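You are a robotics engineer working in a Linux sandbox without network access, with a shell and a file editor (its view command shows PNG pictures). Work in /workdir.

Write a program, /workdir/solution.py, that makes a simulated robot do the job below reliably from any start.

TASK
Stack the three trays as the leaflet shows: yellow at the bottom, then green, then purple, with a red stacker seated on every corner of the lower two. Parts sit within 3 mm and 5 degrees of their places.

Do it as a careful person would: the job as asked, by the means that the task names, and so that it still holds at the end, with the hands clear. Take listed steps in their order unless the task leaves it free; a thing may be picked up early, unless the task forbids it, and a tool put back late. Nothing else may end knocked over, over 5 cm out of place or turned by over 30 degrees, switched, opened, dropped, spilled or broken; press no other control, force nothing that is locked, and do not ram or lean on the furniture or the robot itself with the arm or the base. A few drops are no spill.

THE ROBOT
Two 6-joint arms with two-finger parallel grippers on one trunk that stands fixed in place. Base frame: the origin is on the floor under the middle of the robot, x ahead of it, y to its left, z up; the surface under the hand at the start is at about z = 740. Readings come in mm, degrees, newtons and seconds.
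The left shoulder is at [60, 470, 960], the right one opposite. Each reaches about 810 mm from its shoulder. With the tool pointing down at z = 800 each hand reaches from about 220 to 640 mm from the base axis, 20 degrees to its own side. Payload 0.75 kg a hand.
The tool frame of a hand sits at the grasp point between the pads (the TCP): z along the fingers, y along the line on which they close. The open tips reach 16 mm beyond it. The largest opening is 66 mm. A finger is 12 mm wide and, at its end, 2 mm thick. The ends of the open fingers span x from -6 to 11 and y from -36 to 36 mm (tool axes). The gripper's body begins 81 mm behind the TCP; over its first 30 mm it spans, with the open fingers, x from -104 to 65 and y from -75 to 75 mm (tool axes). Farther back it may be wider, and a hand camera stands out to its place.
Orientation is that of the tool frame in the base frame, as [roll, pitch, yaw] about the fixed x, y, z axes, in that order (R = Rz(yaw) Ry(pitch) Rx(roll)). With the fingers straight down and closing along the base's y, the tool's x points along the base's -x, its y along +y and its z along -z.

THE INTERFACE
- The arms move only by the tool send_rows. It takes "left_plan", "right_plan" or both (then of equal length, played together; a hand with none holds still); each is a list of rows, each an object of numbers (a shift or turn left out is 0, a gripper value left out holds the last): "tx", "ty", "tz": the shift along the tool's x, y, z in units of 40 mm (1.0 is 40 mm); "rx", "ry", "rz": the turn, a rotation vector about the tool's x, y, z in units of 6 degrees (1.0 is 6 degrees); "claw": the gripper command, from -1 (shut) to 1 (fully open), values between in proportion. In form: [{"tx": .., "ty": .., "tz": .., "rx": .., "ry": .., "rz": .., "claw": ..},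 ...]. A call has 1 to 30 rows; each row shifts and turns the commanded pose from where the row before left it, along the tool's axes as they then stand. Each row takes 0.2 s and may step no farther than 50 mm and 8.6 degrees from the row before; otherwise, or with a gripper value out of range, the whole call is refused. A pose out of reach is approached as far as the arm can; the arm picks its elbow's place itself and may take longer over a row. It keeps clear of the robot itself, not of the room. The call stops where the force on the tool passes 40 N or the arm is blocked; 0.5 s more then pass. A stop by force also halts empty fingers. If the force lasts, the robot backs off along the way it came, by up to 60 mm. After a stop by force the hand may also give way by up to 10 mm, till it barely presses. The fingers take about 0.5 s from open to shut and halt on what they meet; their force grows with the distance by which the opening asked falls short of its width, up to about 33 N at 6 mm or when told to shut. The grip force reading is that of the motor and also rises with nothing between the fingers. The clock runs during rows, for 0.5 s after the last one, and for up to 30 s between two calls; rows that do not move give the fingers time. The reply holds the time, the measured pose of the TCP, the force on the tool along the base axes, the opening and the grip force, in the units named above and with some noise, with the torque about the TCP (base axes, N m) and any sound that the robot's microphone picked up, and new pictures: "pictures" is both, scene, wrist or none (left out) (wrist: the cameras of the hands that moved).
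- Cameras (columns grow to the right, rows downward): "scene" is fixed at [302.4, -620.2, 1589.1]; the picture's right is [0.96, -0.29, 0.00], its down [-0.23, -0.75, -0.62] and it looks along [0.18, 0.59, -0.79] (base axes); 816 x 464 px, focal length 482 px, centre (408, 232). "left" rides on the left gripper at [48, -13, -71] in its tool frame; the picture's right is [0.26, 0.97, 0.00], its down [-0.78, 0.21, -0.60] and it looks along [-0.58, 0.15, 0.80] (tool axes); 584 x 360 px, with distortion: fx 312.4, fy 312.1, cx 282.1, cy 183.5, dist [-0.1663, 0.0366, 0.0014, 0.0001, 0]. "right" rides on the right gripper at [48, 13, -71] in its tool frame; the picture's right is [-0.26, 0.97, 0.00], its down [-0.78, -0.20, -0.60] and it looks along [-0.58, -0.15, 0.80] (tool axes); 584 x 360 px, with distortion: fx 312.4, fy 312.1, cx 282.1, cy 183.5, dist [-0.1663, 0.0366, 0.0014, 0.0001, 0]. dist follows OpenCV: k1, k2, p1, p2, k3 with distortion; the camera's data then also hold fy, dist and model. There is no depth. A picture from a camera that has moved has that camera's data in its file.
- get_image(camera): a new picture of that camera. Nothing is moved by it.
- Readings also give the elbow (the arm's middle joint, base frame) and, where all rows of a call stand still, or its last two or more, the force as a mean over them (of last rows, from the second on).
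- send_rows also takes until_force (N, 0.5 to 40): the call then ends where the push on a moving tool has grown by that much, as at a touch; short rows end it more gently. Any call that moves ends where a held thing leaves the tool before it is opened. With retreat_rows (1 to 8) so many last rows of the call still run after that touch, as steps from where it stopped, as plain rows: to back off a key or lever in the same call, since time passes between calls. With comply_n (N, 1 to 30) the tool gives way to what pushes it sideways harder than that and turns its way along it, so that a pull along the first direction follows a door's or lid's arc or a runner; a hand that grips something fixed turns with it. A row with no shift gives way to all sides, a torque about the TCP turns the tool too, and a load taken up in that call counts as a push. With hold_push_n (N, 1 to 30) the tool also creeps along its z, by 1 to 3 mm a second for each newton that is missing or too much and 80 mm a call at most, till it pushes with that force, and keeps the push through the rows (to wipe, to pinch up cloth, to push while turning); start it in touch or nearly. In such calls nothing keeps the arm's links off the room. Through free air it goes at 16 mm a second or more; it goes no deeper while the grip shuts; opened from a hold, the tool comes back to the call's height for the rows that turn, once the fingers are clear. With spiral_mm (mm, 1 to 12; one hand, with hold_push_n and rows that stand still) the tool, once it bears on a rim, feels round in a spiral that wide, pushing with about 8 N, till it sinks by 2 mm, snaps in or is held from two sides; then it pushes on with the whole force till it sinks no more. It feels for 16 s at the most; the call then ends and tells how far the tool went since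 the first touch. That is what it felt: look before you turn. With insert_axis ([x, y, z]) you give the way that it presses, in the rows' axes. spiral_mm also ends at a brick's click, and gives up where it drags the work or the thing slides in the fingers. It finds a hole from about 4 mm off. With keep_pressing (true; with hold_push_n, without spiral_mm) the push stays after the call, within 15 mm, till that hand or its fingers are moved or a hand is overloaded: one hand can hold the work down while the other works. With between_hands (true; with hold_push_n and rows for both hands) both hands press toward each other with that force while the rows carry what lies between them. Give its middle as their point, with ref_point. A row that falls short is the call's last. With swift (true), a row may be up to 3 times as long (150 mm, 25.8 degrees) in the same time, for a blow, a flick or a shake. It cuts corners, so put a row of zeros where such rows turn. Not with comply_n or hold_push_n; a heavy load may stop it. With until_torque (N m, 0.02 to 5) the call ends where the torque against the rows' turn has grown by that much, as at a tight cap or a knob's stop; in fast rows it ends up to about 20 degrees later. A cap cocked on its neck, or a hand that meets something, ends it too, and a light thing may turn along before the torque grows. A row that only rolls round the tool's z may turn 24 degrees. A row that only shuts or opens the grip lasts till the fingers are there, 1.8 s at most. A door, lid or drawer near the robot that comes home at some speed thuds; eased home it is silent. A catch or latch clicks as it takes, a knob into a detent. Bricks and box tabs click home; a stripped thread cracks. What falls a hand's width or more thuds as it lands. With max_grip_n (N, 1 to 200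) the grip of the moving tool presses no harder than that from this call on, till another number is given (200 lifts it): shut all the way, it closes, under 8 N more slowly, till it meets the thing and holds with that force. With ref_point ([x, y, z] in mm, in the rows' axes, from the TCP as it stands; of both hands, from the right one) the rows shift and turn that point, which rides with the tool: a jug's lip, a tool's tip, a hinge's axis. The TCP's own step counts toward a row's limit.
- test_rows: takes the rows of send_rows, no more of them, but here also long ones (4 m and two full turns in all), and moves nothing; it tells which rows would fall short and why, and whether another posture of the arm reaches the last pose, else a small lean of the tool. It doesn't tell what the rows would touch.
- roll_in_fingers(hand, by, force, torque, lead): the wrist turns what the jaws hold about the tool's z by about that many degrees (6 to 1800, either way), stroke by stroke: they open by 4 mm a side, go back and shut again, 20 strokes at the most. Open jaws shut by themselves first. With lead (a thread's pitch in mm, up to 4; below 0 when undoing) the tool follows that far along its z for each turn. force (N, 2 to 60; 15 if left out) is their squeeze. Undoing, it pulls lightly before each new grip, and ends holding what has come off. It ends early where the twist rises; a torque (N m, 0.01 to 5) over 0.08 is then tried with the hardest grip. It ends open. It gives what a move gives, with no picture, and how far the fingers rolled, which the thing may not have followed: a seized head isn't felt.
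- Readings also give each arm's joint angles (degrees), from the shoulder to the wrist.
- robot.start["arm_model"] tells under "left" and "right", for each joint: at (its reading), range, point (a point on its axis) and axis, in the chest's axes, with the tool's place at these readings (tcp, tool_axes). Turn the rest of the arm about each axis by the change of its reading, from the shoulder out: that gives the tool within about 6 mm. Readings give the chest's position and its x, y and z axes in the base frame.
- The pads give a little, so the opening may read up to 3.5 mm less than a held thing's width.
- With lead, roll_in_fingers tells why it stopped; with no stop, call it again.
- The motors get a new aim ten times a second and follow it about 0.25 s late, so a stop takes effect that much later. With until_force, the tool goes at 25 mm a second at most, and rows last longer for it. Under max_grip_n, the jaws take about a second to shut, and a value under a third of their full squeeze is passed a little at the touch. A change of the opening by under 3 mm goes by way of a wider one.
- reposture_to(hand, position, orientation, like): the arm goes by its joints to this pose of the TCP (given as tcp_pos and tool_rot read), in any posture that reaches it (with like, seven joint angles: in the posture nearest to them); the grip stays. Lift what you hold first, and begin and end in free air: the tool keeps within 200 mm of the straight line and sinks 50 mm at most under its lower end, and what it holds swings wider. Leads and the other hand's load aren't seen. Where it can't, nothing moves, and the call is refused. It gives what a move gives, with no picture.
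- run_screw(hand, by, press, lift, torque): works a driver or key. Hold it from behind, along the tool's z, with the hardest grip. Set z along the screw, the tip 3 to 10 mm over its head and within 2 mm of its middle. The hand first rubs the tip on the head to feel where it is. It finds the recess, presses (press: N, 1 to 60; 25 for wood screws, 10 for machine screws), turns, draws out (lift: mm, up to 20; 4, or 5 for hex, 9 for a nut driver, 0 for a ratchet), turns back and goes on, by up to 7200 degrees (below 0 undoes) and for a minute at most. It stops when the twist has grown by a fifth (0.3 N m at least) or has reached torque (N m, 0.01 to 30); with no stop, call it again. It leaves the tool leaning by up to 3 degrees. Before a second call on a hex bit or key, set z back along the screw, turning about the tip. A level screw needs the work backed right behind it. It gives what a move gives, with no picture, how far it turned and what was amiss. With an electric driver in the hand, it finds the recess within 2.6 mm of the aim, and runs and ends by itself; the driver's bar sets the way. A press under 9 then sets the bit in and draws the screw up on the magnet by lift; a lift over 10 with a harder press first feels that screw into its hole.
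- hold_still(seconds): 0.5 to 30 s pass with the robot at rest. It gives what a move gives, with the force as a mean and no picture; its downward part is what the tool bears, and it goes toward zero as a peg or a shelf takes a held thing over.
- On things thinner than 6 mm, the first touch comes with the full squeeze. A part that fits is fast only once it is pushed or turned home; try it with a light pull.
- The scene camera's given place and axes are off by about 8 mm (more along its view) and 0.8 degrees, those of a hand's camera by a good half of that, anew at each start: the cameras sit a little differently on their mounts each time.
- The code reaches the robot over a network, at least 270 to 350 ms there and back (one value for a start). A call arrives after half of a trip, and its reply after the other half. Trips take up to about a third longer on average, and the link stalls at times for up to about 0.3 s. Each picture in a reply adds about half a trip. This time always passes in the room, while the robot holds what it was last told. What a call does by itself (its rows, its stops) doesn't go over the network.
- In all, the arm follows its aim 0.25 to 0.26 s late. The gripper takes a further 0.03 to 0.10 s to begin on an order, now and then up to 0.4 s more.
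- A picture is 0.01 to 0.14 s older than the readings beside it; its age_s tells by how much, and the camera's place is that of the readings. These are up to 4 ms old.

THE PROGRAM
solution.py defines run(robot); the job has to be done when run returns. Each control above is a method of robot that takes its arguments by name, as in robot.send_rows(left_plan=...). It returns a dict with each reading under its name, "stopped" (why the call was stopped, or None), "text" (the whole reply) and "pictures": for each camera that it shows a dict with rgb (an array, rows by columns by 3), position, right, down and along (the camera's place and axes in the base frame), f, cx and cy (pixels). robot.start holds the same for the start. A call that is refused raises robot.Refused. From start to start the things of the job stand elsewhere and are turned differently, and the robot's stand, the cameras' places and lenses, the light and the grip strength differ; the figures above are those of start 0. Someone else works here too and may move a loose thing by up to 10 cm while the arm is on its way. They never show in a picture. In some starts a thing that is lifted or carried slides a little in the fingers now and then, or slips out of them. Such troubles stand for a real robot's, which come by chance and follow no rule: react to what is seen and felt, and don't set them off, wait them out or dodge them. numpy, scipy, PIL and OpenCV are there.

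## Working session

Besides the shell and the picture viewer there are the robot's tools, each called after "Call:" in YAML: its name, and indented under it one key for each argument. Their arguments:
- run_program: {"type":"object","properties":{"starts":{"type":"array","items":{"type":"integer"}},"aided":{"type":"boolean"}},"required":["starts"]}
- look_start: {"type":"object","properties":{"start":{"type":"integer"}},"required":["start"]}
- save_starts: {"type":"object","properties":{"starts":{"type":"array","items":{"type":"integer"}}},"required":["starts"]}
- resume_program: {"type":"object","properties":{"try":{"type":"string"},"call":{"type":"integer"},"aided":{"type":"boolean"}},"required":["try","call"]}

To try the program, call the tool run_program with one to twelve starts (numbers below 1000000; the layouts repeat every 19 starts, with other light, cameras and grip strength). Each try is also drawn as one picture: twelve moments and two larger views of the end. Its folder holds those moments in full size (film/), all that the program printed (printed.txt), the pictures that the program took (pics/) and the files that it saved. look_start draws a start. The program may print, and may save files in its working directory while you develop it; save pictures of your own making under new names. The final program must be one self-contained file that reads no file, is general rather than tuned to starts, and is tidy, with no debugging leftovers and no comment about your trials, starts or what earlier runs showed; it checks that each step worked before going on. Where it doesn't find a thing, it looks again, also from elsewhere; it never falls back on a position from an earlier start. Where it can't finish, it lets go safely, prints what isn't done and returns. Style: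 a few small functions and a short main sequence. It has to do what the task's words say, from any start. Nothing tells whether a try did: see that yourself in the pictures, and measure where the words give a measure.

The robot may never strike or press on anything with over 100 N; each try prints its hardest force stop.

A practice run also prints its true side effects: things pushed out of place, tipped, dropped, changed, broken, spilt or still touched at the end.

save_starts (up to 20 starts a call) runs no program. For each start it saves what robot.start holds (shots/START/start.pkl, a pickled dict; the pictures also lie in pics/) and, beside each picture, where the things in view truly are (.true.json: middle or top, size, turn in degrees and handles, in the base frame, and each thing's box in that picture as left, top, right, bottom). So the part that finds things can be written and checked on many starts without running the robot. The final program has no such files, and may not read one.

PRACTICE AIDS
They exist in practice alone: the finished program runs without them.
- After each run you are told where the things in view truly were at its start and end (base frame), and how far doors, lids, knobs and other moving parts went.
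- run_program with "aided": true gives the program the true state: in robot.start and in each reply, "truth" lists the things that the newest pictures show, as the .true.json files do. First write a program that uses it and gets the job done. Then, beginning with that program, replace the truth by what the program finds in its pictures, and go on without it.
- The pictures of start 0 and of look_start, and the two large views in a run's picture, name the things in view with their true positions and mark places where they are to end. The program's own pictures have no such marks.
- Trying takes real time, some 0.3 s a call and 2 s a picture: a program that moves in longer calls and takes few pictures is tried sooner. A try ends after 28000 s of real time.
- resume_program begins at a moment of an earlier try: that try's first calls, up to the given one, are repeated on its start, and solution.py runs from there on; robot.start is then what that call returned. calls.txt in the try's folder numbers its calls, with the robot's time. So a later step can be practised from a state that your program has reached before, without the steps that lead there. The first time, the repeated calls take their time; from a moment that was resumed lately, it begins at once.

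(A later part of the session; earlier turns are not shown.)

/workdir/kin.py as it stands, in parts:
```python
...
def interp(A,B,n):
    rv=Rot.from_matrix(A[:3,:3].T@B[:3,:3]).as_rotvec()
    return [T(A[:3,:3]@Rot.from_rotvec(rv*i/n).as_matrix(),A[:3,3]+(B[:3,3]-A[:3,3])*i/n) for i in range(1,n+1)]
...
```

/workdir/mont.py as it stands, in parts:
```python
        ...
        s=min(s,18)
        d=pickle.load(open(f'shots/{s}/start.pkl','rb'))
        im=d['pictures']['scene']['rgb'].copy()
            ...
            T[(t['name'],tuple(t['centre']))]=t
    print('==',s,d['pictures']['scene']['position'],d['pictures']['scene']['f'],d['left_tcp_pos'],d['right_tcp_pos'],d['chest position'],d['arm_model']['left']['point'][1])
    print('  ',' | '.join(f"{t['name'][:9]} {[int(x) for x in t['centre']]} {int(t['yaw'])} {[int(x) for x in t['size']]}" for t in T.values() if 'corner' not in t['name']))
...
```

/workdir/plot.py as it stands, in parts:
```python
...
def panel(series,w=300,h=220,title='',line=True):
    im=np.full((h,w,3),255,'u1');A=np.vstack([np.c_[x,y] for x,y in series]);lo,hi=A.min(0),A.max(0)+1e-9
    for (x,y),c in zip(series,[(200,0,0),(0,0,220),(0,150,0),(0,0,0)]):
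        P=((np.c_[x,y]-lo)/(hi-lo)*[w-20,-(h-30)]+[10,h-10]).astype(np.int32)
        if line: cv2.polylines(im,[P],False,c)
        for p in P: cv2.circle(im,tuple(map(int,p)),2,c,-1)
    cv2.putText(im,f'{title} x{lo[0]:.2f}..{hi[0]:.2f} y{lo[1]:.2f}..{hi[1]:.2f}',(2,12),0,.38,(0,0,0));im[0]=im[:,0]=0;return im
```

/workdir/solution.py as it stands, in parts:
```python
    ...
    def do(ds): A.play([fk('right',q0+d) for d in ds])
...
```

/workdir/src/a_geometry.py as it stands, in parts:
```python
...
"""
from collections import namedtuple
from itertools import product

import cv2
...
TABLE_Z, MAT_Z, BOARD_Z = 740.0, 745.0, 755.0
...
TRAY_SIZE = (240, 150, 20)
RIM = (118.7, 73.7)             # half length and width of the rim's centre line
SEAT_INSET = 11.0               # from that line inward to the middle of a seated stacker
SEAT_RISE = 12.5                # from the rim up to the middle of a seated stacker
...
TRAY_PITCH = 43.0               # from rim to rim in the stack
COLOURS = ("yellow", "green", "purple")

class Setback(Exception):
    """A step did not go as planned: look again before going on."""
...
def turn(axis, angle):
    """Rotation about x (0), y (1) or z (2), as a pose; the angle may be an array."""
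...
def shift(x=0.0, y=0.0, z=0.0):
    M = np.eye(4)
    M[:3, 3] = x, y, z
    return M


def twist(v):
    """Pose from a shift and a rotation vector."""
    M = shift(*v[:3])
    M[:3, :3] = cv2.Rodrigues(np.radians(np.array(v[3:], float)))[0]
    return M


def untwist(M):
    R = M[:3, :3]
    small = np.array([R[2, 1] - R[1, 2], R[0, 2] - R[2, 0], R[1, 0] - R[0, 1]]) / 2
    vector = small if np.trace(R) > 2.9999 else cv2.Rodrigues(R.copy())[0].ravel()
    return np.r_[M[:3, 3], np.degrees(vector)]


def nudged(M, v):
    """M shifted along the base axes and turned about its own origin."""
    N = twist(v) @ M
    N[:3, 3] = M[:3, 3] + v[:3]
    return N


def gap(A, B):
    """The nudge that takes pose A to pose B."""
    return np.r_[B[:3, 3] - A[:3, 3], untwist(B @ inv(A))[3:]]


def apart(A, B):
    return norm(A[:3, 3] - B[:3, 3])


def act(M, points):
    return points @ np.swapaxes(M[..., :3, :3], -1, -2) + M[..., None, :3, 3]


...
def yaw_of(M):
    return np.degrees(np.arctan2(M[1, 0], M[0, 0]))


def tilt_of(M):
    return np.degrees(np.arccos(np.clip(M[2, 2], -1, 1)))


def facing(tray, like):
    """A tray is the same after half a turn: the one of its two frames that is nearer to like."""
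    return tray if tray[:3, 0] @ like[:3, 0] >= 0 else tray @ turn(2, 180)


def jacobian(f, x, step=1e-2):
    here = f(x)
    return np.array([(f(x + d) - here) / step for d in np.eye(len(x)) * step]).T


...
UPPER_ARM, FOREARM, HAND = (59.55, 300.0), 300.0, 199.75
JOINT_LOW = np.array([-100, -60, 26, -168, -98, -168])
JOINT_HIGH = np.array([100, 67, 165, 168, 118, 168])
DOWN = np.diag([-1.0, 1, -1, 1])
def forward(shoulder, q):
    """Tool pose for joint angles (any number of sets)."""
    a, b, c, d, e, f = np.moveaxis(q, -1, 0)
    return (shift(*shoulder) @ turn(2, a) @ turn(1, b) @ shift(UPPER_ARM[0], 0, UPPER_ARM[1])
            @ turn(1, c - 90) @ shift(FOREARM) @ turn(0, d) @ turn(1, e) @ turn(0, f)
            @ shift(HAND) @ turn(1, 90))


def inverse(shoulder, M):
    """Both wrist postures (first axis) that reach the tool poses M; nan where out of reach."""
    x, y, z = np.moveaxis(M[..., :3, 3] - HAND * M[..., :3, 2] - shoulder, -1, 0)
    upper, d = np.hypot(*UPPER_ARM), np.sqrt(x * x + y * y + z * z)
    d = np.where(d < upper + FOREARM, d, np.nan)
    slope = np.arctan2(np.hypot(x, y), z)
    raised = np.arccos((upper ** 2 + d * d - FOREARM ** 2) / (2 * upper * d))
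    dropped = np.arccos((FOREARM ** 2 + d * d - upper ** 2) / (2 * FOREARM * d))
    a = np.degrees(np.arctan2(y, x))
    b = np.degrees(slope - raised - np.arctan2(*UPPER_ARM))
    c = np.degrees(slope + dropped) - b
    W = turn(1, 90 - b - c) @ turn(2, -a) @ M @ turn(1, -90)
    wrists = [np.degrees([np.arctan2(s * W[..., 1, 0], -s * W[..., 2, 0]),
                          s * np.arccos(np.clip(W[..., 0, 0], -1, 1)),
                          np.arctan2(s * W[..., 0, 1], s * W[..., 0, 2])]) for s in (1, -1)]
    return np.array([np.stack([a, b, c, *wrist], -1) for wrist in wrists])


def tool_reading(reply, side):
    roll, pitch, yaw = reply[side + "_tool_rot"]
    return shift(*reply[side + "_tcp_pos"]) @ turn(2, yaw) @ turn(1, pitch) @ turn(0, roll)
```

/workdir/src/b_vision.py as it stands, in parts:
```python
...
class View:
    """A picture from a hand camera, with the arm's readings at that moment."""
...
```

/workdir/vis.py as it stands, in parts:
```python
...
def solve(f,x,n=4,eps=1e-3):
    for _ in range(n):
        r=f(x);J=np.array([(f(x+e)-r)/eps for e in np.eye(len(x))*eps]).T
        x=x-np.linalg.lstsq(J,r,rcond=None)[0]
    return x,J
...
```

View /workdir/start0/pics/000_scene.png

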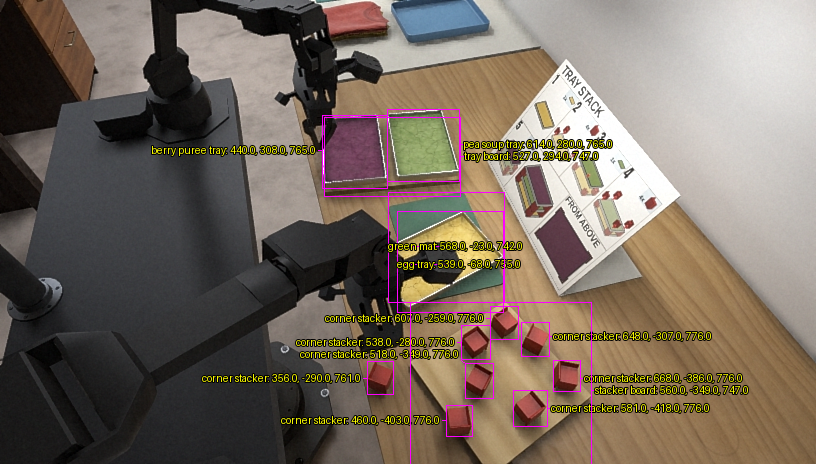

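```bash
cd /workdir && cat kin.py && python3 - <<'E'
import json,glob
for s in range(19):
    T={}
    for f in glob.glob(f'shots/{s}/pics/*.true.json'):
        for t in json.load(open(f))['things']:
            T[(t['name'],tuple(t['centre']))]=t
    print(s,' '.join(f"{t['name'][:4]}({t['centre'][0]:.0f},{t['centre'][1]:.0f},{t['yaw']:.0f})" for t in T.values() if 'corner' not in t['name']), sum('corner' in t['name'] for t in T.values()), [t['tilt'] for t in T.values() if 'corner' in t['name'] and t['tilt']])
E
```

```text
import numpy as np, cv2, pickle, time, os
from scipy.spatial.transform import Rotation as Rot
def Rof(rpy): return Rot.from_euler('xyz',rpy,degrees=True).as_matrix()
def Rx(a):
    c,s=np.cos(np.radians(a)),np.sin(np.radians(a));return np.array([[1,0,0],[0,c,-s],[0,s,c]])
def Ry(a):
    c,s=np.cos(np.radians(a)),np.sin(np.radians(a));return np.array([[c,0,s],[0,1,0],[-s,0,c]])
def Rz(a):
    c,s=np.cos(np.radians(a)),np.sin(np.radians(a));return np.array([[c,-s,0],[s,c,0],[0,0,1]])
DOWN=np.diag([-1.,1,-1])
def T(R=np.eye(3),p=(0,0,0)):
    M=np.eye(4);M[:3,:3]=R;M[:3,3]=p;return M
inv=np.linalg.inv
SH={'left':np.array([60,470,960.]),'right':np.array([60,-470,960.])}
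UP=np.hypot(59.55,300);UA=np.degrees(np.arctan2(59.55,300));FORE=300;HAND=199.75
def fk(side,q):
    R=Rz(q[0])@Ry(q[1]);p=SH[side]+R@[59.55,0,300]
    R=R@Ry(q[2]-90);p=p+R[:,0]*FORE
    R=R@Rx(q[3])@Ry(q[4])@Rx(q[5]);p=p+R[:,0]*HAND
    return T(R@Ry(90),p)
def ik(side,M,flip=False):
    w=M[:3,3]-HAND*M[:3,2]-SH[side]
    q1=np.degrees(np.arctan2(w[1],w[0]));r=np.hypot(w[0],w[1]);d=np.hypot(r,w[2])
    if d>UP+FORE: return None
    a=np.degrees(np.arccos((UP**2+d*d-FORE**2)/(2*UP*d)));b=np.degrees(np.arccos((FORE**2+d*d-UP**2)/(2*FORE*d)))
    e=np.degrees(np.arctan2(r,w[2]));q2=e-a-UA;q3=e+b-q2
    W=(Rz(q1)@Ry(q2+q3-90)).T@M[:3,:3]@Ry(-90)
    s=-1 if flip else 1
    q5=s*np.degrees(np.arccos(np.clip(W[0,0],-1,1)))
    q4=np.degrees(np.arctan2(s*W[1,0],-s*W[2,0]));q6=np.degrees(np.arctan2(s*W[0,1],s*W[0,2]))
    return np.array([q1,q2,q3,q4,q5,q6])
def qread(r,side):
    q=np.array(r[side+'_joint angles'])[[0,1,3,4,5,6]]
    return q*[-1,1,1,-1,1,-1] if side=='left' else q
def tread(r,side): return T(Rof(r[side+'_tool_rot']),r[side+'_tcp_pos'])
def row(A,B):
    D=inv(A)@B;t=D[:3,3]/40;r=np.degrees(Rot.from_matrix(D[:3,:3]).as_rotvec())/6
    return dict(zip(('tx','ty','tz','rx','ry','rz'),map(float,(*t,*r))))
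def interp(A,B,n):
    rv=Rot.from_matrix(A[:3,:3].T@B[:3,:3]).as_rotvec()
    return [T(A[:3,:3]@Rot.from_rotvec(rv*i/n).as_matrix(),A[:3,3]+(B[:3,3]-A[:3,3])*i/n) for i in range(1,n+1)]
LOG=[]
class Arm:
    def __init__(s,robot,side):
        s.r=robot;s.side=side;s.last=robot.start;s.cmd=s.pose()
    def pose(s): return tread(s.last,s.side)
    def play(s,poses,claw=None,**kw):
        rows=[]
        for P in poses:
            rows.append(row(s.cmd,P));s.cmd=P
            if claw is not None: rows[-1]['claw']=claw
        while rows:
            s.last=s.r.send_rows(**{s.side+'_plan':rows[:30]},**(kw if len(rows)<=30 else {}));rows=rows[30:]
            if s.last['stopped'] or 'reach' in s.last['text']: print('!!',s.last['stopped'],[l for l in s.last['text'].split('\n') if 'reach' in l])
        s.last['cmd']=s.cmd;s.last['side']=s.side;LOG.append(s.last)
        return s.last
    def go(s,M=None,claw=None,step=40,wait=0,**kw):
        M=s.cmd if M is None else M
        D=inv(s.cmd)@M
        n=int(max(1,np.ceil(np.linalg.norm(D[:3,3])/step),np.ceil(np.degrees(Rot.from_matrix(D[:3,:3]).magnitude())/8)))
        return s.play(interp(s.cmd,M,n)+[M]*wait,claw,**kw)
def tool(p,az=0,tilt=0,roll=0): return T(Rz(az)@Ry(-tilt)@DOWN@Rz(roll),p)
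np.set_printoptions(precision=2,suppress=True,linewidth=200)
def jgo(a,M,wait=3,**kw):
    q0=ik(a.side,a.cmd);q1=ik(a.side,M)
    n=2
    while True:
        P=[fk(a.side,q0+(q1-q0)*i/n) for i in range(n+1)]
        if all(np.linalg.norm((A-B)[:3,3])<48 and np.degrees(Rot.from_matrix(A[:3,:3].T@B[:3,:3]).magnitude())<8.4 for A,B in zip(P,P[1:])): break
        n+=1
    return a.play(P[1:]+[M]*wait,**kw)
def okq(q): return q is not None and q[1]<66 and q[2]>32 and q[2]<160 and abs(q[3])<110 and 15<q[4]<115 and abs(q[5])<165
CAM={'left':np.array([48,-13,-71.]),'right':np.array([48,13,-71.])}
def viewpose(side,target,dist,az,tilt,roll):
    M=tool([0,0,0],az,tilt,roll);d=np.array([0,0,28.])-CAM[side];d/=np.linalg.norm(d)
    M[:3,3]=np.array(target)-M[:3,:3]@(CAM[side]+d*dist);return M
0 egg (539,-68,-166) pea (614,280,-99) berr(440,308,-99) stac(560,-349,-73) gree(568,-23,-92) tray(527,294,-99) 8 []
1 egg (481,-74,-180) pea (523,316,-93) berr(347,325,-93) gree(479,-15,-90) stac(402,-294,-95) tray(435,321,-93) stac(769,19,-99) 8 []
2 egg (497,-47,106) pea (553,239,-85) berr(364,331,-93) gree(536,-35,-90) stac(486,-325,-90) tray(478,261,-95) 8 [90]
3 egg (514,77,-178) pea (580,367,-92) berr(404,396,86) gree(513,38,-97) tray(493,369,-92) stac(449,-254,-92) stac(789,33,-88) 8 [90]
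4 egg (524,-35,164) pea (570,268,-91) berr(394,270,-91) gree(548,-18,-89) stac(521,-335,-86) tray(482,269,-91) 8 [29, 83, 90]
5 egg (470,39,-85) pea (518,387,-83) berr(343,367,-83) stac(420,-265,-88) gree(470,39,-85) 8 [90]
6 egg (501,-82,15) pea (554,250,-91) berr(362,217,78) gree(511,-45,-86) stac(472,-331,-87) tray(466,252,-91) 8 [90, 90, 21]
7 egg (472,-95,171) pea (568,298,-85) berr(384,355,100) gree(509,-42,-98) stac(486,-325,-90) tray(480,290,-85) 8 []
8 egg (461,36,-88) pea (566,397,150) berr(338,334,-90) stac(436,-275,-90) gree(461,36,-88) tray(426,334,-90) 8 [83]
9 egg (525,54,73) pea (652,418,-1) berr(376,416,84) stac(504,-231,-96) gree(534,66,-96) tray(478,394,-94) 8 []
10 egg (509,-26,-90) pea (611,358,-86) berr(393,338,80) stac(486,-325,-90) gree(509,-26,-90) 8 [81]
11 egg (568,-58,-163) pea (607,281,-88) berr(431,276,-88) stac(566,-312,-86) gree(586,-35,-90) 8 [90]
12 egg (525,13,-15) pea (565,326,-84) berr(390,307,-84) stac(521,-271,-83) gree(536,15,-90) 8 [90, 90, 21]
13 egg (537,54,87) pea (574,370,-90) berr(398,370,-90) stac(486,-225,-90) gree(509,75,-91) tray(486,370,-90) 8 [30]
14 egg (559,-19,-92) pea (563,278,-96) berr(388,297,-96) stac(491,-306,-90) gree(559,-19,-92) tray(475,287,-96) 8 [90, 90, 90, 90]
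15 egg (552,-38,-87) pea (561,244,-93) berr(396,283,-96) gree(552,-38,-87) stac(491,-353,-82) tray(483,274,-96) 8 [90, 29, 90, 90, 90, 90]
16 egg (550,15,-89) pea (612,303,-92) berr(436,307,-92) gree(550,15,-89) stac(563,-290,-98) tray(524,305,-92) 8 [90, 90]
17 egg (468,24,-88) pea (514,393,-86) berr(343,323,-83) stac(471,-291,-91) gree(468,24,-88) tray(430,334,-83) 8 [90, 90]
18 egg (514,64,52) pea (601,452,98) berr(392,398,-99) stac(470,-228,-90) gree(546,59,-100) 8 [90, 30, 90]
```

```bash
cd /workdir && cat plot.py && cat > t3.py <<'E'
import pickle,time,sys
exec(open('src/a_geometry.py').read())
np.set_printoptions(precision=2,suppress=True,linewidth=200)
D=[]
for s in (4,9,15,6):
    L=pickle.load(open(f'runs/006_start{s}/log.pkl','rb'))
    prev={}
    for i,r in enumerate(L):
        if 'cmd' not in r: continue
        side=r['side'];sh=np.array([60,470 if side=='left' else -470,960.])
        q=np.delete(r[side+'_joint angles'],2)*([-1,1,1,-1,1,-1] if side=='left' else 1)
        M=tool_reading(r,side);q2=inverse(sh,M)[0];c=inverse(sh,r['cmd'])[0]
        if i==5: print(r[side+'_joint angles'],r[side+'_tcp_pos'],r[side+'_tool_rot'],r['chest position'],r['chest axes'])
        if side in prev and r.get('pictures'): D.append([s,side=='left',i,*q2,*(c-q2),*(q2-prev[side]),*(q-q2),*gap(forward(sh,q),M)])
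        prev[side]=q2
D=np.array(D);np.save('v/D.npy',D)
print(D[:,21:27].std(0),D[:,21:27].mean(0),D[:,27:].std(0),D[:,27:].mean(0))
E
python3 t3.py
```

```text
import numpy as np,cv2
def panel(series,w=300,h=220,title='',line=True):
    im=np.full((h,w,3),255,'u1');A=np.vstack([np.c_[x,y] for x,y in series]);lo,hi=A.min(0),A.max(0)+1e-9
    for (x,y),c in zip(series,[(200,0,0),(0,0,220),(0,150,0),(0,0,0)]):
        P=((np.c_[x,y]-lo)/(hi-lo)*[w-20,-(h-30)]+[10,h-10]).astype(np.int32)
        if line: cv2.polylines(im,[P],False,c)
        for p in P: cv2.circle(im,tuple(map(int,p)),2,c,-1)
    cv2.putText(im,f'{title} x{lo[0]:.2f}..{hi[0]:.2f} y{lo[1]:.2f}..{hi[1]:.2f}',(2,12),0,.38,(0,0,0));im[0]=im[:,0]=0;return im
[53.8, 34.2, 0.0, 65.8, -20.4, 66.1, -43.7] [443.7, 52.4, 939.6] [156.5, -4.6, 77.4] [-0.0, 0.2, 959.9] [[1.0, 0.0, 0.0], [0.0, 1.0, 0.0], [0.0, 0.0, 1.0]]
[25.7, 56.7, 0.0, 34.1, 34.5, 78.3, 132.7] [572.4, 101.2, 909.5] [161.5, -31.3, -63.8] [-0.1, -0.0, 960.1] [[1.0, 0.0, 0.0], [0.0, 1.0, 0.0], [0.0, 0.0, 1.0]]
[34.5, 50.3, 0.0, 56.8, 41.6, 57.0, 21.3] [510.2, 25.6, 865.0] [-139.8, -5.7, -176.7] [-0.2, -0.0, 960.1] [[1.0, 0.0, 0.0], [0.0, 1.0, 0.0], [0.0, 0.0, 1.0]]
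[58.9, 41.0, 0.0, 54.0, -20.9, 72.6, -40.3] [420.0, 4.3, 939.1] [156.5, -4.6, 77.7] [-0.1, -0.0, 960.1] [[1.0, 0.0, 0.0], [0.0, 1.0, 0.0], [0.0, 0.0, 1.0]]
[0.04 0.04 0.06 0.07 0.07 0.08] [ 0.    0.   -0.01 -0.01  0.02 -0.  ] [0.28 0.25 0.35 0.06 0.06 0.06] [ 0.02 -0.01 -0.    0.   -0.   -0.01]
```

```bash
cd /workdir && cat > t3b.py <<'E'
import numpy as np,cv2
from plot import panel
D=np.load('v/D.npy');q=D[:,3:9];lead=D[:,9:15];dq=D[:,15:21]
r=59.55*np.cos(np.radians(q[:,1]))+300*np.sin(np.radians(q[:,1]));r2=300*np.sin(np.radians(q[:,1]+q[:,2]))
ims=[]
for j in range(6):
    ims.append(panel([(np.clip(dq[D[:,0]==s,j],-20,20),lead[D[:,0]==s,j]) for s in (4,9,15,6)],title=f'j{j+1}',line=False))
for j,sg in((1,-1),(1,1),(2,-1)):
    m=sg*dq[:,j]>1
    ims.append(panel([((r+.6*r2)[m&(D[:,0]==s)],lead[m&(D[:,0]==s),j]) for s in (4,9,15,6)],title=f'j{j+1} {sg}',line=False))
cv2.imwrite('v/a.png',np.vstack([np.hstack(ims[i:i+3]) for i in (0,3,6)]))
E
python3 t3b.py
```

```text
(no output)
```

View /workdir/v/a.png

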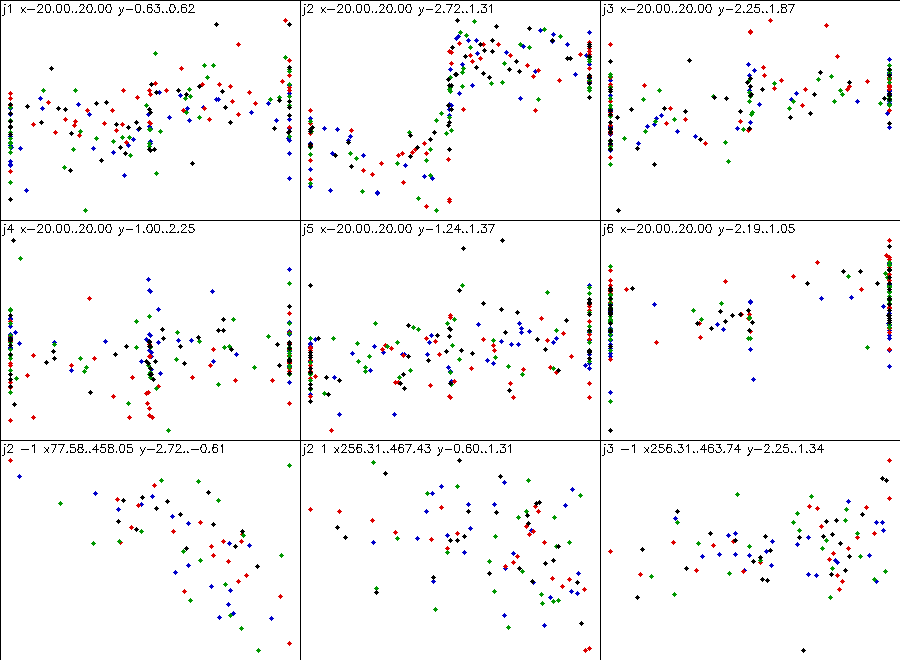

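```bash
cd /workdir && cat > t3b.py <<'E'
exec(open('src/a_geometry.py').read())
from plot import panel
D=np.load('v/D.npy');q=D[:,3:9];lead=D[:,9:15];dq=D[:,15:21]
r=59.55*np.cos(np.radians(q[:,1]))+300*np.sin(np.radians(q[:,1]));r2=300*np.sin(np.radians(q[:,1]+q[:,2]));R=r+.6*r2
E=np.sign(dq)*[.15,.45,.4,.15,.2,.3];E[:,1]=np.where(dq[:,1]<0,-R/205,.45)
ims=[]
for left in (1,0):
  for s in (4,9,15,6):
    m=(D[:,0]==s)&(D[:,1]==left)&(abs(dq[:,1])>1)
    sh=np.array([60,470 if left else -470,960.])
    G=np.array([gap(forward(sh,a+b),forward(sh,a+e)) for a,b,e in zip(q[m],lead[m],E[m])])
    ims.append(np.vstack([panel([(D[m,2],G[:,k+o]) for k in range(3)],h=160,title=f'{s} {left}') for o in (0,3)]))
cv2.imwrite('v/a.png',np.vstack([np.hstack(ims[i:i+4]) for i in (0,4)]))
E
python3 t3b.py
```

```text
(no output)
```

View /workdir/v/a.png

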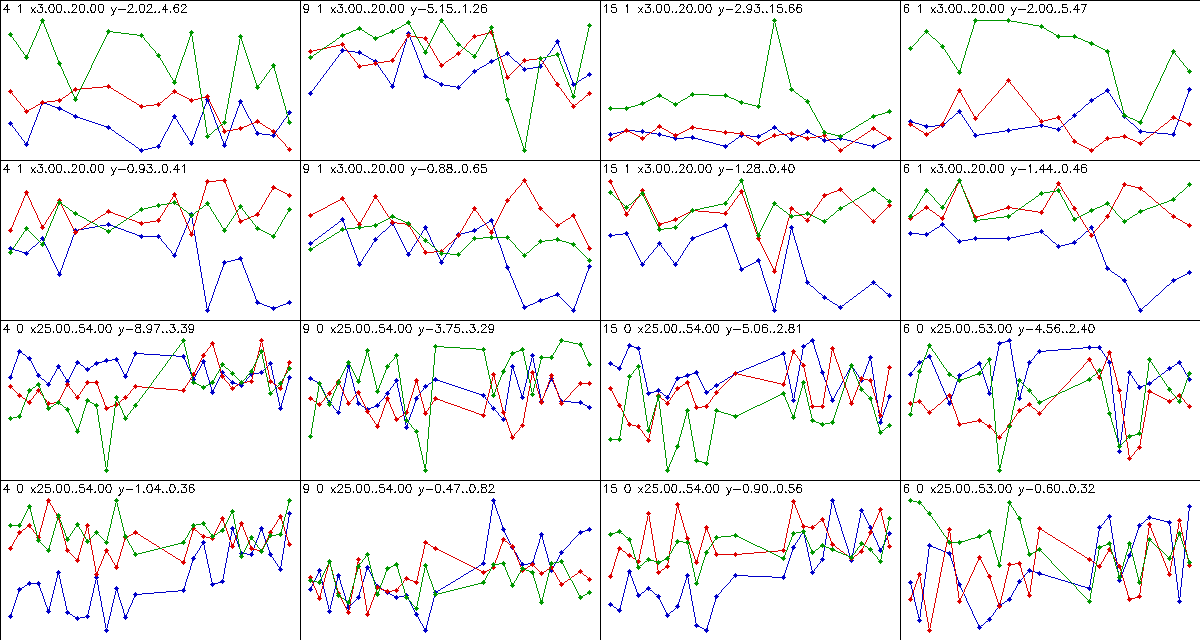

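```bash
cd /workdir && cat > src/c_arm.py <<'E'

# ---------------------------------------------------------------- driving an arm

ROUGH = np.array([1.5, 1.5, 2.0, 2.0, 2.0, 2.0])      # tolerances on a pose's shift and turn
FINE = np.array([0.45, 0.45, 1.2, 1.5, 1.5, 1.0])
FLAT = np.array([0.8, 0.8, 1.5, 0.6, 0.8, 0.4])


def friction(q):
    """How far the command must lead each joint to move it backward, and forward."""
    elbow = UPPER_ARM[0] * np.cos(np.radians(q[1])) + UPPER_ARM[1] * np.sin(np.radians(q[1]))
    lever = elbow + 0.6 * FOREARM * np.sin(np.radians(q[1] + q[2]))
    return (-np.array([0.1, max(lever / 220, 0.6), 0.4, 0.15, 0.15, 0.25]),
            np.array([0.1, 0.3, 0.3, 0.15, 0.15, 0.25]))


def strides(poses, mm, degrees):
    """The lengths of the steps between poses, in units of the given shift or turn."""
    steps = np.array([gap(A, B) for A, B in zip(poses, poses[1:])])
    return np.maximum(norm(steps[:, :3], axis=1) / mm, norm(steps[:, 3:], axis=1) / degrees)


class Arm:
    """An arm with soft joints. joints and reading are as read; q and pose are corrected."""

    def __init__(self, robot, side):
        start, picture = robot.start, robot.start["pictures"][side]
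        self.robot, self.side, self.sign = robot, side, 1 if side == "left" else -1
        self.mirror = np.array([-self.sign, 1, 1, -self.sign, 1, -self.sign])
        self.shoulder = np.round(start["chest position"]) + start["arm_model"][side]["point"][1]
        self.errors, self.load, self.grip = np.zeros(12), None, np.eye(4)
        self.note(start)
        camera = shift(*picture["position"])
        camera[:3, :3] = np.c_[picture["right"], picture["down"], picture["along"]]
        self.mount = twist(untwist(inv(self.reading) @ camera))
        self.anchor()

    @property
    def q(self):
        return self.joints + self.errors[:6]

    @property
    def pose(self):
        return self.corrected(self.joints, self.reading, self.errors[:6])

    @property
    def held(self):
        """The pose of the load, or of the tool if the hand is empty."""
        return self.pose @ self.grip

    def corrected(self, joints, reading, offsets):
        return forward(self.shoulder, joints + offsets) @ inv(forward(self.shoulder, joints)) @ reading

    def note(self, reply):
        self.joints = np.delete(reply[self.side + "_joint angles"], 2) * self.mirror
        self.reading = tool_reading(reply, self.side)
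        self.width = reply[self.side + "_gripper_width"]

    def anchor(self):
        """Rows are relative to the commanded pose, so set that to a known one: the present."""
        self.aim = self.joints
        M = forward(self.shoulder, self.aim)
        angles = np.degrees([np.arctan2(M[2, 1], M[2, 2]), -np.arcsin(M[2, 0])]).tolist() + [yaw_of(M)]
        with suppress(self.robot.Refused):
            self.note(self.robot.reposture_to(hand=self.side, position=M[:3, 3].tolist(), orientation=angles,
                                              like=np.insert(self.aim * self.mirror, 2, 0).tolist()))

    def view(self):
        reply = self.robot.get_image(camera=self.side)
        self.note(reply)
        return View(self, reply["pictures"][self.side])

    def send(self, rows):
        for first in range(0, len(rows), 30):
            reply = self.robot.send_rows(**{self.side + "_plan": rows[first:first + 30]})
            self.note(reply)
            if reply["stopped"] or "out of reach" in reply["text"]:
                self.anchor()
                raise Setback(f"the {self.side} arm stopped: {reply['stopped'] or 'out of reach'}")

    def fingers(self, opening):
        self.send([{"claw": 2 * opening / WIDE_OPEN - 1}])

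    def follow(self, path, opening=None, rest=0):
        """Pass through the joint angles row by row, leading each joint by its friction."""
        lead, aims = self.aim - self.joints, [self.aim]
        for before, q in zip([self.q, *path], path):
            way = np.sign(q - before) * (abs(q - before) > 0.02)
            edge = np.where(way < 0, *friction(q))
            lead += (edge - lead) * np.where(way * (edge - lead) > 0, 1, np.minimum(abs(q - before) / 10, 1))
            aim = q - self.errors[:6] + lead
            count = int(strides(forward(self.shoulder, np.array([aims[-1], aim])), 48, 8.3)[0]) + 1
            aims += list(np.linspace(aims[-1], aim, count + 1)[1:])
        self.aim, poses = aims[-1], forward(self.shoulder, np.array(aims + aims[-1:] * rest))
        steps = [untwist(inv(A) @ B) / [40, 40, 40, 6, 6, 6] for A, B in zip(poses, poses[1:])]
        rows = [dict(zip(("tx", "ty", "tz", "rx", "ry", "rz"), step.tolist())) for step in steps]
        if opening:
            rows[0]["claw"] = 2 * opening / WIDE_OPEN - 1
        self.send(rows)

    def glide(self, path, mm, degrees, **options):
        """Follow a finely drawn path at so much a row, starting and ending at half that pace."""
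        way = np.r_[0, np.cumsum(strides(forward(self.shoulder, path), mm, degrees) + 1e-6)]
        marks = np.cumsum([0.5] + [1] * int(way[-1]) + [0.5])
        self.follow(np.array([np.interp(marks / marks[-1], way / way[-1], q) for q in path.T]).T, **options)

    def joints_for(self, poses, like):
        """For each tool pose the joint angles nearest to like."""
        options = like + (inverse(self.shoulder, poses) - like + 180) % 360 - 180
        if np.isnan(options).any():
            raise Setback(f"a pose is out of the {self.side} arm's reach")
        return options[abs(options - like).sum(-1).argmin(0), np.arange(len(poses))]

    def line(self, goal, mm=15):
        """Move the load (or the empty tool) straight to the goal."""
        here = self.held
        poses = np.array([nudged(here, share * gap(here, goal)) for share in np.linspace(0, 1, 9)])
        path = self.joints_for(poses @ inv(self.grip), self.q)
        self.glide(path - path[0] + self.q, mm, 4)

    def step(self, goal, tolerance):
        """One small move toward the goal, without the sticky shoulder and elbow if that will do."""
        here = forward(self.shoulder, self.q) @ self.grip
        effect = jacobian(lambda q: gap(here, forward(self.shoulder, q) @ self.grip) / tolerance, self.q)
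        off = gap(self.held, goal) / tolerance
        for free in ([1, 0, 0, 1, 1, 1], [1, 1, 0, 1, 1, 1], [1] * 6):
            rows = effect * free
            change = np.linalg.solve(rows.T @ rows + 0.03 * np.eye(6), rows.T @ off)
            if abs(off - rows @ change).max() < 0.6:
                break
        self.follow([self.q + change])

    def settle(self, goal, tolerance, tries=6):
        """Step till the readings show the load (or the empty tool) at the goal."""
        for _ in range(tries):
            if (abs(gap(self.held, goal)) < tolerance).all():
                return
            self.step(goal, tolerance)

E
cat > src/d_plan.py <<'E'

# ---------------------------------------------------------------- things and the room they take

Shape = namedtuple("Shape", "middle half balls grasps grasp_costs opening widths")
BACK_OFF, LIFT = 65, 45


def pinch(lean, depth):
    """The tool leaning about its closing line, with the fingertips so deep beyond the origin."""
    return turn(1, lean) @ DOWN @ shift(-2.5, 0, depth - 16)


def stacker_shape():
    sides = [(turn(2, yaw), 0) for yaw in (0, 90, 180, 270)] + [(turn(0, 90), 4), (turn(0, -90), 4)]
    grasps, costs = zip(*[(side @ pinch(lean, depth), cost + extra) for side, cost in sides
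                          for lean in np.arange(-180, 180, 11.25) for depth, extra in ((8, 0), (0, 0.6))])
    balls = np.array(list(product((-7, 7), (-7, 7), (-11, 11), [13])))
    return Shape(np.eye(4), (17, 17, 21.5), balls, np.array(grasps), np.array(costs), 50, (27, 48))


def tray_shape():
    walls = [(turn(2, yaw) @ shift(y=RIM[yaw % 180 == 0]), 5 * (yaw % 180 > 0)) for yaw in (0, 90, 180, 270)]
    grasps, costs = zip(*[(wall @ turn(2, flip) @ shift(z=abs(lean) / 12 - 10) @ pinch(lean, 0), cost)
                          for wall, cost in walls for flip in (0, 180) for lean in range(-40, 41, 8)])
    balls = np.array(list(product(np.linspace(-110, 110, 11), np.linspace(-65, 65, 7), [-10], [10])))
    return Shape(shift(z=-10), np.divide(TRAY_SIZE, 2), balls, np.array(grasps), np.array(costs), 12, (1.2, 8))


STACKER, TRAY = stacker_shape(), tray_shape()
SEATS = [shift(x * (RIM[0] - SEAT_INSET), y * (RIM[1] - SEAT_INSET), SEAT_RISE) @ turn(2, yaw)
         for x, y, yaw in ((-1, -1, 0), (1, -1, 90), (1, 1, 180), (-1, 1, 270))]


class Thing:
    def __init__(self, name, shape, pose):
        self.name, self.shape, self.pose, self.home = name, shape, pose, pose


class Cell:
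    """What is known of the table. level counts the trays that are in place on the yellow one."""

    def __init__(self, robot):
        self.left, self.right = self.arms = Arm(robot, "left"), Arm(robot, "right")
        self.mat, self.trays, self.loose = None, {}, []
        self.level, self.seated, self.known = 0, set(), False

    @property
    def top(self):
        return self.trays[COLOURS[self.level]]

    def other(self, arm):
        return self.right if arm is self.left else self.left

    def things(self, but=None):
        """Boxes (pose, half size) around the trays and stackers."""
        return ([(thing.pose @ thing.shape.middle, thing.shape.half)
                 for thing in [*self.trays.values(), *self.loose] if thing is not but]
                + [(self.top.pose @ SEATS[corner], STACKER.half) for corner in self.seated])

    def fixtures(self):
        """Boxes for the table with its boards, the robot's trunk and the leaflet behind the mat."""
        x, y = self.mat[:2, 3] if self.mat is not None else WORK_MIDDLE
        return [(shift(z=BOARD_Z - 506), (2000, 2000, 500)), (np.eye(4), (200, 700, 845)),
                (shift(x + 165, y, TABLE_Z) @ turn(1, 25) @ shift(100, 0, 160), (100, 260, 170))]


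def hand_balls(opening):
    """Balls (x, y, z, radius) that fill the fingers, the gripper's body, its cameras and the wrist."""
    finger = [(-1, 15, 1.5), (7, 15, 1.5), (-3, 8, 2.5), (8, 8, 2.5), (-4, 0, 4), (8, 0, 4), (-6, -10, 7),
              (8, -10, 7), (-9, -25, 12), (8, -25, 12), (-13, -46, 18), (13, -46, 18)]
    return np.array([(x, side * (opening / 2 + 0.9 * r), z, r) for x, z, r in finger for side in (-1, 1)]
                    + list(product((-9, 12), (-60, -30, 0, 30, 60), [-94], [24]))
                    + list(product([51], (-14, 14), [-80], [20]))
                    + list(product((-98, -72), (-10, 10), (-114, -128), [25]))
                    + list(product([-7], [0], (-145, -200), [42])))


def hand_boxes(arm):
    return [(arm.pose @ shift(z=-32), (25, 55, 48)), (arm.pose @ shift(-24, 0, -150), (90, 75, 80))]


def clearance(poses, balls, boxes):
    """For each pose of a body of balls, its least distance from the boxes."""
    points, least = act(poses, balls[:, :3]).astype("f4"), np.full(len(poses), 99.0)
    for pose, half in boxes:
        beyond = abs(act(inv(pose).astype("f4"), points)) - np.array(half, "f4")
        least = np.minimum(least, (norm(np.maximum(beyond, 0), axis=-1) - balls[:, 3]).min(-1))
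    return least


# ---------------------------------------------------------------- planning

Move = namedtuple("Move", "arm thing grasp place final")
MOVE_COST = 4.0


def strain(arm, q):
    """The cost of being near the joints' limits or a straight wrist; inf beyond them."""
    q = q - arm.errors[:6]
    room = np.concatenate([np.minimum(q - JOINT_LOW, JOINT_HIGH - q), abs(q[..., 4:5]) - 10], -1)
    cost = (np.clip(1 - room / [10, 8, 10, 20, 12, 20, 20], 0, 1) ** 2).sum(-1)
    return np.where((room > 0).all(-1), 3 * cost + (q[..., 3] / 130) ** 2 + (q[..., 5] / 220) ** 2, np.inf)


def tool_costs(arm, tools, opening, boxes):
    """How awkward it is to come to each tool pose and to leave it, and the joint angles there."""
    costs, joints = np.full(tools.shape[:-2], np.inf), np.zeros(tools.shape[:-2] + (6,))
    steep = tools[..., 2, 2] < -0.5
    tools = tools[steep]
    q = inverse(arm.shoulder, np.array([tools, tools @ shift(z=-BACK_OFF), shift(z=LIFT) @ tools]))
    effort = np.where(np.ptp(q, axis=1).max(-1) < 50, strain(arm, q).max(1), np.inf)
    joints[steep], effort = q[effort.argmin(0), 0, np.arange(len(tools))], effort.min(0)
    reached = np.isfinite(effort)
    room = clearance(tools[reached], hand_balls(opening), boxes)
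    effort[reached] += np.where(room > -1, 3 * np.clip(1 - room / 5, 0, 2) ** 2, np.inf)
    costs[steep] = effort + 2 * (1 + tools[:, 2, 2])
    return costs, joints


def free_places(cell, thing, places):
    return places[clearance(places, thing.shape.balls, cell.things(but=thing)) > 6]


def plan_move(cell, things, goals, rests):
    """The first move of the cheapest way to bring one of the things to a goal.

    On the way it may be set down at the rests, to be gripped anew or by the other hand."""
    shape = things[0].shape

    def costs(poses, but):
        tools, boxes = poses[:, None] @ shape.grasps, cell.fixtures() + cell.things(but)
        return np.stack([tool_costs(arm, tools, shape.opening, boxes)[0] for arm in cell.arms], 1)

    def nearest(poses):
        return min(things, key=lambda thing: norm(poses[:, :3, 3] - thing.pose[:3, 3], axis=1).min())

    rests = free_places(cell, nearest(rests), rests)
    at_goal, at_rest = costs(goals, nearest(goals)), costs(rests, nearest(rests))
    if shape is STACKER:
        cameras = np.stack([goals[:, None] @ shape.grasps @ arm.mount for arm in cell.arms], 1)
        at_goal += 10 * (1 + cameras[..., 2, 2])
    onward = np.full(len(rests), np.inf)
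    for _ in range(4):
        by_place = np.concatenate([at_goal, at_rest + onward[:, None, None]]) + shape.grasp_costs
        onward = MOVE_COST + (1.2 * at_rest + by_place.min(0)).min((1, 2))
    options = []
    for thing in things:
        skews = np.array([0, -18, 18] if shape is STACKER else [0])
        starts = np.array([nudged(thing.pose, [0, 0, 0, 0, 0, skew]) for skew in skews])
        total = costs(starts, thing) + by_place.min(0) + abs(skews)[:, None, None] / 6
        start, arm, grasp = np.unravel_index(total.argmin(), total.shape)
        place = by_place[:, arm, grasp].argmin()
        options.append((total.min() - 2 * (tilt_of(thing.pose) > 60),
                        Move(cell.arms[arm], thing, inv(thing.pose) @ starts[start] @ shape.grasps[grasp],
                             np.concatenate([goals, rests])[place], place < len(goals))))
    cost, move = min(options, key=lambda option: option[0])
    if np.isinf(cost):
        raise Setback(f"found no way to move the {things[0].name}")
    return move


def stack_site(cell):
    """Where the yellow tray should stand: on the mat, drawn in so that the hands reach its corners."""
    x, y = cell.mat[:2, 3]
    yaw = np.clip(yaw_of(cell.mat) % 180, 86, 94)
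    return (shift(x - np.clip(0.5 * (x - 470), 0, 45), y - np.clip(y, -25, 25), MAT_Z + TRAY_SIZE[2])
            @ turn(2, yaw))


def stacker_rests(cell):
    """Poses for a stacker on the bare table in front of the mat."""
    x, y = stack_site(cell)[:2, 3]
    return np.array([shift(x - 140, y + aside, TABLE_Z + abs(face[2, :3]) @ STACKER.half) @ turn(2, yaw) @ face
                     for aside in (-60, 0, 60) for yaw in range(0, 360, 20) for face in RESTING_FACES[:5]])


def tray_rests(cell, tray):
    """Level poses for a tray, on the mat for the yellow one and where they were found for the others."""
    spots = ([stack_site(cell)[:3, 3], cell.mat[:3, 3] + [0, 0, TRAY_SIZE[2]]] if tray is cell.trays["yellow"]
             else [np.r_[tray.home[:2, 3] + [x, y], BOARD_Z + TRAY_SIZE[2]] for x in (0, -25, 25) for y in (0, -25, 25)])
    return np.array([shift(*spot) @ turn(2, yaw_of(tray.home) + yaw) for spot in spots for yaw in range(0, 360, 10)])

E
python3 - <<'E'
import re
p='/workdir/src/a_geometry.py';s=open(p).read()
s=s.replace("from collections import namedtuple\n","from collections import namedtuple\nfrom contextlib import suppress\n")
s=s.replace('COLOURS = (','WORK_MIDDLE = (500, 0)          # of the space that both hands reach\nWIDE_OPEN = 66.0\nCOLOURS = (')
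open(p,'w').write(s)
E
cat > t4.py <<'E'
# symbolic planner test on the truth of all layouts
import pickle,time,sys,json,glob
exec(''.join(open(f).read() for f in sorted(glob.glob('src/*.py'))))
np.set_printoptions(precision=0,suppress=True,linewidth=200)
class R:
    class Refused(Exception):pass
    def reposture_to(s,**k): raise s.Refused()
rng=np.random.default_rng(int(sys.argv[1]) if len(sys.argv)>1 else 0)
for s in map(int,sys.argv[2:] or range(19)):
    r=R();r.start=pickle.load(open(f'shots/{s}/start.pkl','rb'));cell=Cell(r);T={}
    for f in glob.glob(f'shots/{s}/pics/*.true.json'):
        for t in json.load(open(f))['things']: T[(t['name'],tuple(t['centre']))]=t
    for t in T.values():
        P=shift(*t['centre'])@turn(2,t['yaw'])
        if 'mat' in t['name']: cell.mat=P;P[2,3]=MAT_Z
        if 'corner' in t['name']: cell.loose.append(Thing('stacker',STACKER,P@turn(0,t['tilt'])@turn(2,90*rng.integers(4)) if not t['tilt'] else shift(*t['centre'])@turn(2,rng.uniform(0,360))@turn(0,t['tilt'])@turn(2,90*rng.integers(4))))
        for n,c in zip(('egg','pea','berry'),COLOURS):
            if n in t['name']: cell.trays[c]=Thing(c,TRAY,P@shift(z=10))
    out=[];t0=time.time();n=0
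    def bring(things,goals,rests):
        global n
        w=''
        for i in range(6):
            m=plan_move(cell,things,goals,rests);n+=1
            G=m.thing.shape.grasps;k=min(range(len(G)),key=lambda k:norm(gap(G[k],m.grasp)))
            w+=m.arm.side[0]+f'{180-tilt_of(m.thing.pose@m.grasp):.0f}>{180-tilt_of(m.place@G[k]):.0f}'+'!'*bool(m.thing.shape.grasp_costs[k]>2)+'~'*bool(norm(gap(G[k],m.grasp))>1)
            m.thing.pose=m.place
            if m.final:
                c,q=tool_costs(m.arm,(m.place@G[k])[None],50,[])
                out.append(w+f'(c{180-tilt_of(m.place@G[k]@m.arm.mount):.0f},j{q[0,1]:.0f})');return m.thing
        raise Setback('loop '+w)
    try:
        S=stack_site(cell);Y=cell.trays['yellow']
        if apart(S,Y.pose)>15 or abs(gap(facing(Y.pose,S),S)[5])>8: bring([Y],np.array([S,S@turn(2,180)]),tray_rests(cell,Y))
        for lv in (0,1):
            for c in sorted(range(4),key=lambda c:-(cell.top.pose@SEATS[c])[0,3]):
                cell.loose.remove(bring(cell.loose,(cell.top.pose@SEATS[c])[None],stacker_rests(cell)));cell.seated.add(c)
            S=cell.top.pose@shift(z=43);Y=cell.trays[COLOURS[lv+1]];out.append('T')
            bring([Y],np.array([S,S@turn(2,180)]),tray_rests(cell,Y));cell.level+=1;cell.seated=set()
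    except Setback as e: out.append('FAIL '+str(e))
    print(s,n,f'{(time.time()-t0)/max(n,1):.1f}s',' '.join(out))
E
python3 t4.py 0
```

```text
0 14 0.5s r32>32(c68,j52) r0>0l22>22(c16,j59) r22>22(c16,j58) r45>45(c13,j67) r11>11(c26,j57) T l16>16(c52,j54) r0>0l22>22(c16,j55) r34>34(c9,j56) r11>11l22>22(c16,j35) r34>34(c9,j35) T l16>16(c52,j51)
1 13 0.6s r8>8(c29,j54) r22>22(c16,j54) r0>0l22>22(c16,j53) r34>34(c9,j61) r22>22(c16,j57) T l8>8(c44,j51) r11>11l22>22(c16,j49) r22>22(c16,j50) r34>34(c9,j57) r34>34(c9,j29) T l8>8(c44,j49)
2 13 0.6s r8>8(c44,j58) r22>22(c16,j59) r0>0l34>34(c9,j58) r45>45(c13,j60) r22>22(c16,j38) T l8>8(c44,j59) r0>0l22>22(c16,j58) r22>22(c16,j50) r34>34(c9,j61) r45>45~(c13,j32) T l16>16(c52,j50)
3 14 0.6s l0>0(c37,j59) r0>0l22>22(c16,j59) r22>22(c16,j53) r45>45(c13,j63) r11>11(c26,j53) T l0>0(c37,j57) r0>0l22>22(c16,j47) r22>22(c16,j52) r11>11l22>22(c16,j30) r34>56~(c22,j38) T l8>8(c44,j48)
4 14 0.5s r8>8(c44,j61) r38>45(c13,j50) r0>0l22>22(c16,j55) r22>22(c16,j41) r16>45(c13,j65) T l8>8(c44,j58) r22>22(c16,j60) r0>0l45>45(c13,j53) r22>22(c16,j36) r0>0l11>11(c26,j51) T l16>16(c52,j49)
5 13 0.5s l0>0(c37,j59) r22>22(c16,j58) l45>45~(c13,j44) r22>22(c16,j37) r34>34(c9,j63) T l0>0(c37,j55) r22>22(c16,j55) r0>0l22>22(c16,j44) r22>22(c16,j33) r0>0l22>22(c16,j48) T l8>8(c44,j46)
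6 14 0.5s r16>16(c52,j50) r22>22(c16,j51) r0>0l22>22(c16,j56) r22>22(c16,j56) r13>34(c9,j59) T l16>16(c52,j53) r22>22(c16,j55) r0>0l45>45(c13,j48) r22>22(c16,j32) r11>11!l45>45(c13,j36) T l16>16(c52,j50)
7 13 0.5s r8>8(c44,j55) r0>0l22>22(c16,j55) r22>22(c16,j50) r34>34(c9,j61) r22>22(c16,j56) T l8>8(c44,j57) r11>11l22>22(c16,j52) r22>22(c16,j48) r34>34(c9,j57) r34>34(c9,j30) T l8>8(c29,j54)
8 14 0.6s l0>0(c37,j58) r22>22(c16,j54) r0>0l22>22(c16,j48) r22>22(c16,j57) r34>34(c9,j61) T l0>0(c37,j54) r22>22(c16,j51) r11>11l22>22(c16,j44) r22>22(c16,j30) r24>22!~r56>34(c9,j57) T l0>0(c37,j51)
9 14 0.5s l0>0(c37,j56) l22>22(c16,j58) r34>34(c9,j57) r0>0l22>22(c16,j54) r22>22(c16,j45) T l8>8(c44,j48) r11>11l22>22(c16,j55) r22>22(c16,j58) r0>0l11>11(c26,j45) r22>22(c16,j37) T l0>0(c37,j50)
10 14 0.6s r8>8(c44,j57) r9>0l45>45(c13,j48) r22>22(c16,j57) r45>45(c13,j60) r22>22(c16,j38) T l8>8(c44,j54) r0>0l22>22(c16,j48) r22>22(c16,j54) r0>0l22>22(c16,j32) r22>22(c16,j32) T l8>8(c44,j52)
11 14 0.5s r40>40(c76,j52) r0>0l34>34(c9,j58) r22>22(c16,j60) r0>0l22>22(c16,j44) r45>45(c13,j40) T l16>16(c52,j61) r0>0l34>34(c9,j54) r34>34(c9,j63) r45>45(c13,j64) r34>34(c9,j35) T l24>24(c60,j52)
12 14 0.6s l40>40(c10,j49) r0>0l22>22(c16,j60) r22>22(c16,j60) r45>45(c13,j62) r11>11(c26,j54) T l8>8(c44,j57) r0>0l22>22(c16,j56) r34>56(c22,j54) r0>0l45>45(c13,j34) r49>56~(c22,j36) T l8>8(c44,j54)
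13 15 0.6s l8>8(c44,j49) r0>0l22>22(c16,j52) r34>34(c9,j57) r0>0l22>22(c16,j50) r22>22(c16,j44) T l0>0(c37,j50) r19>11l22>22(c16,j48) r22>22(c16,j57) r11>11l22>22(c16,j49) r22>22(c16,j37) T l0>0(c37,j47)
14 13 0.5s r24>24(c60,j53) l45>45~(c13,j51) r22>22(c16,j57) r45>45(c13,j65) r45>45(c13,j40) T l8>8(c44,j59) r0>0l22>22(c16,j53) r22>22(c16,j57) r34>56l11>11(c26,j53) r45>45~(c13,j34) T l16>16(c52,j50)
15 16 0.5s r16>16(c52,j54) r5>34(c9,j51) r0>0l22>22(c16,j61) r45>45(c13,j41) r0>0l45>45(c13,j41) T l16>16(c52,j55) r34>34(c9,j58) r34>56l22>22(c16,j54) r0>0r45>45(c13,j31) r34>56r34>34(c9,j61) T l16>16(c52,j52)
16 11 0.6s l16>16(c52,j56) r45>45(c13,j60) r0>0l22>22(c16,j60) r22>22(c16,j41) l34>34(c9,j38) T l8>8(c44,j58) r22>22(c16,j53) r11>11l22>22(c16,j57) r22>22~(c16,j36) FAIL found no way to move the stacker
17 14 0.6s l8>8(c44,j55) r22>22(c16,j54) r0>0l22>22(c16,j50) r22>22(c16,j57) r34>34~(c9,j60) T l0>0(c37,j58) r45>45(c13,j40) r0>0l22>22(c16,j46) r22>22(c16,j30) r11>11!l56>34(c9,j30) T l8>8(c44,j48)
18 15 0.6s l0>0(c37,j59) r11>11l45>45(c13,j60) r22>22(c16,j61) r0>0l22>22(c16,j56) r22>22(c16,j42) T l0>0(c37,j55) r11>11l22>22(c16,j57) r22>22(c16,j59) r0>0l45>45(c13,j34) r37>22(c16,j37) T l8>8(c44,j47)
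```

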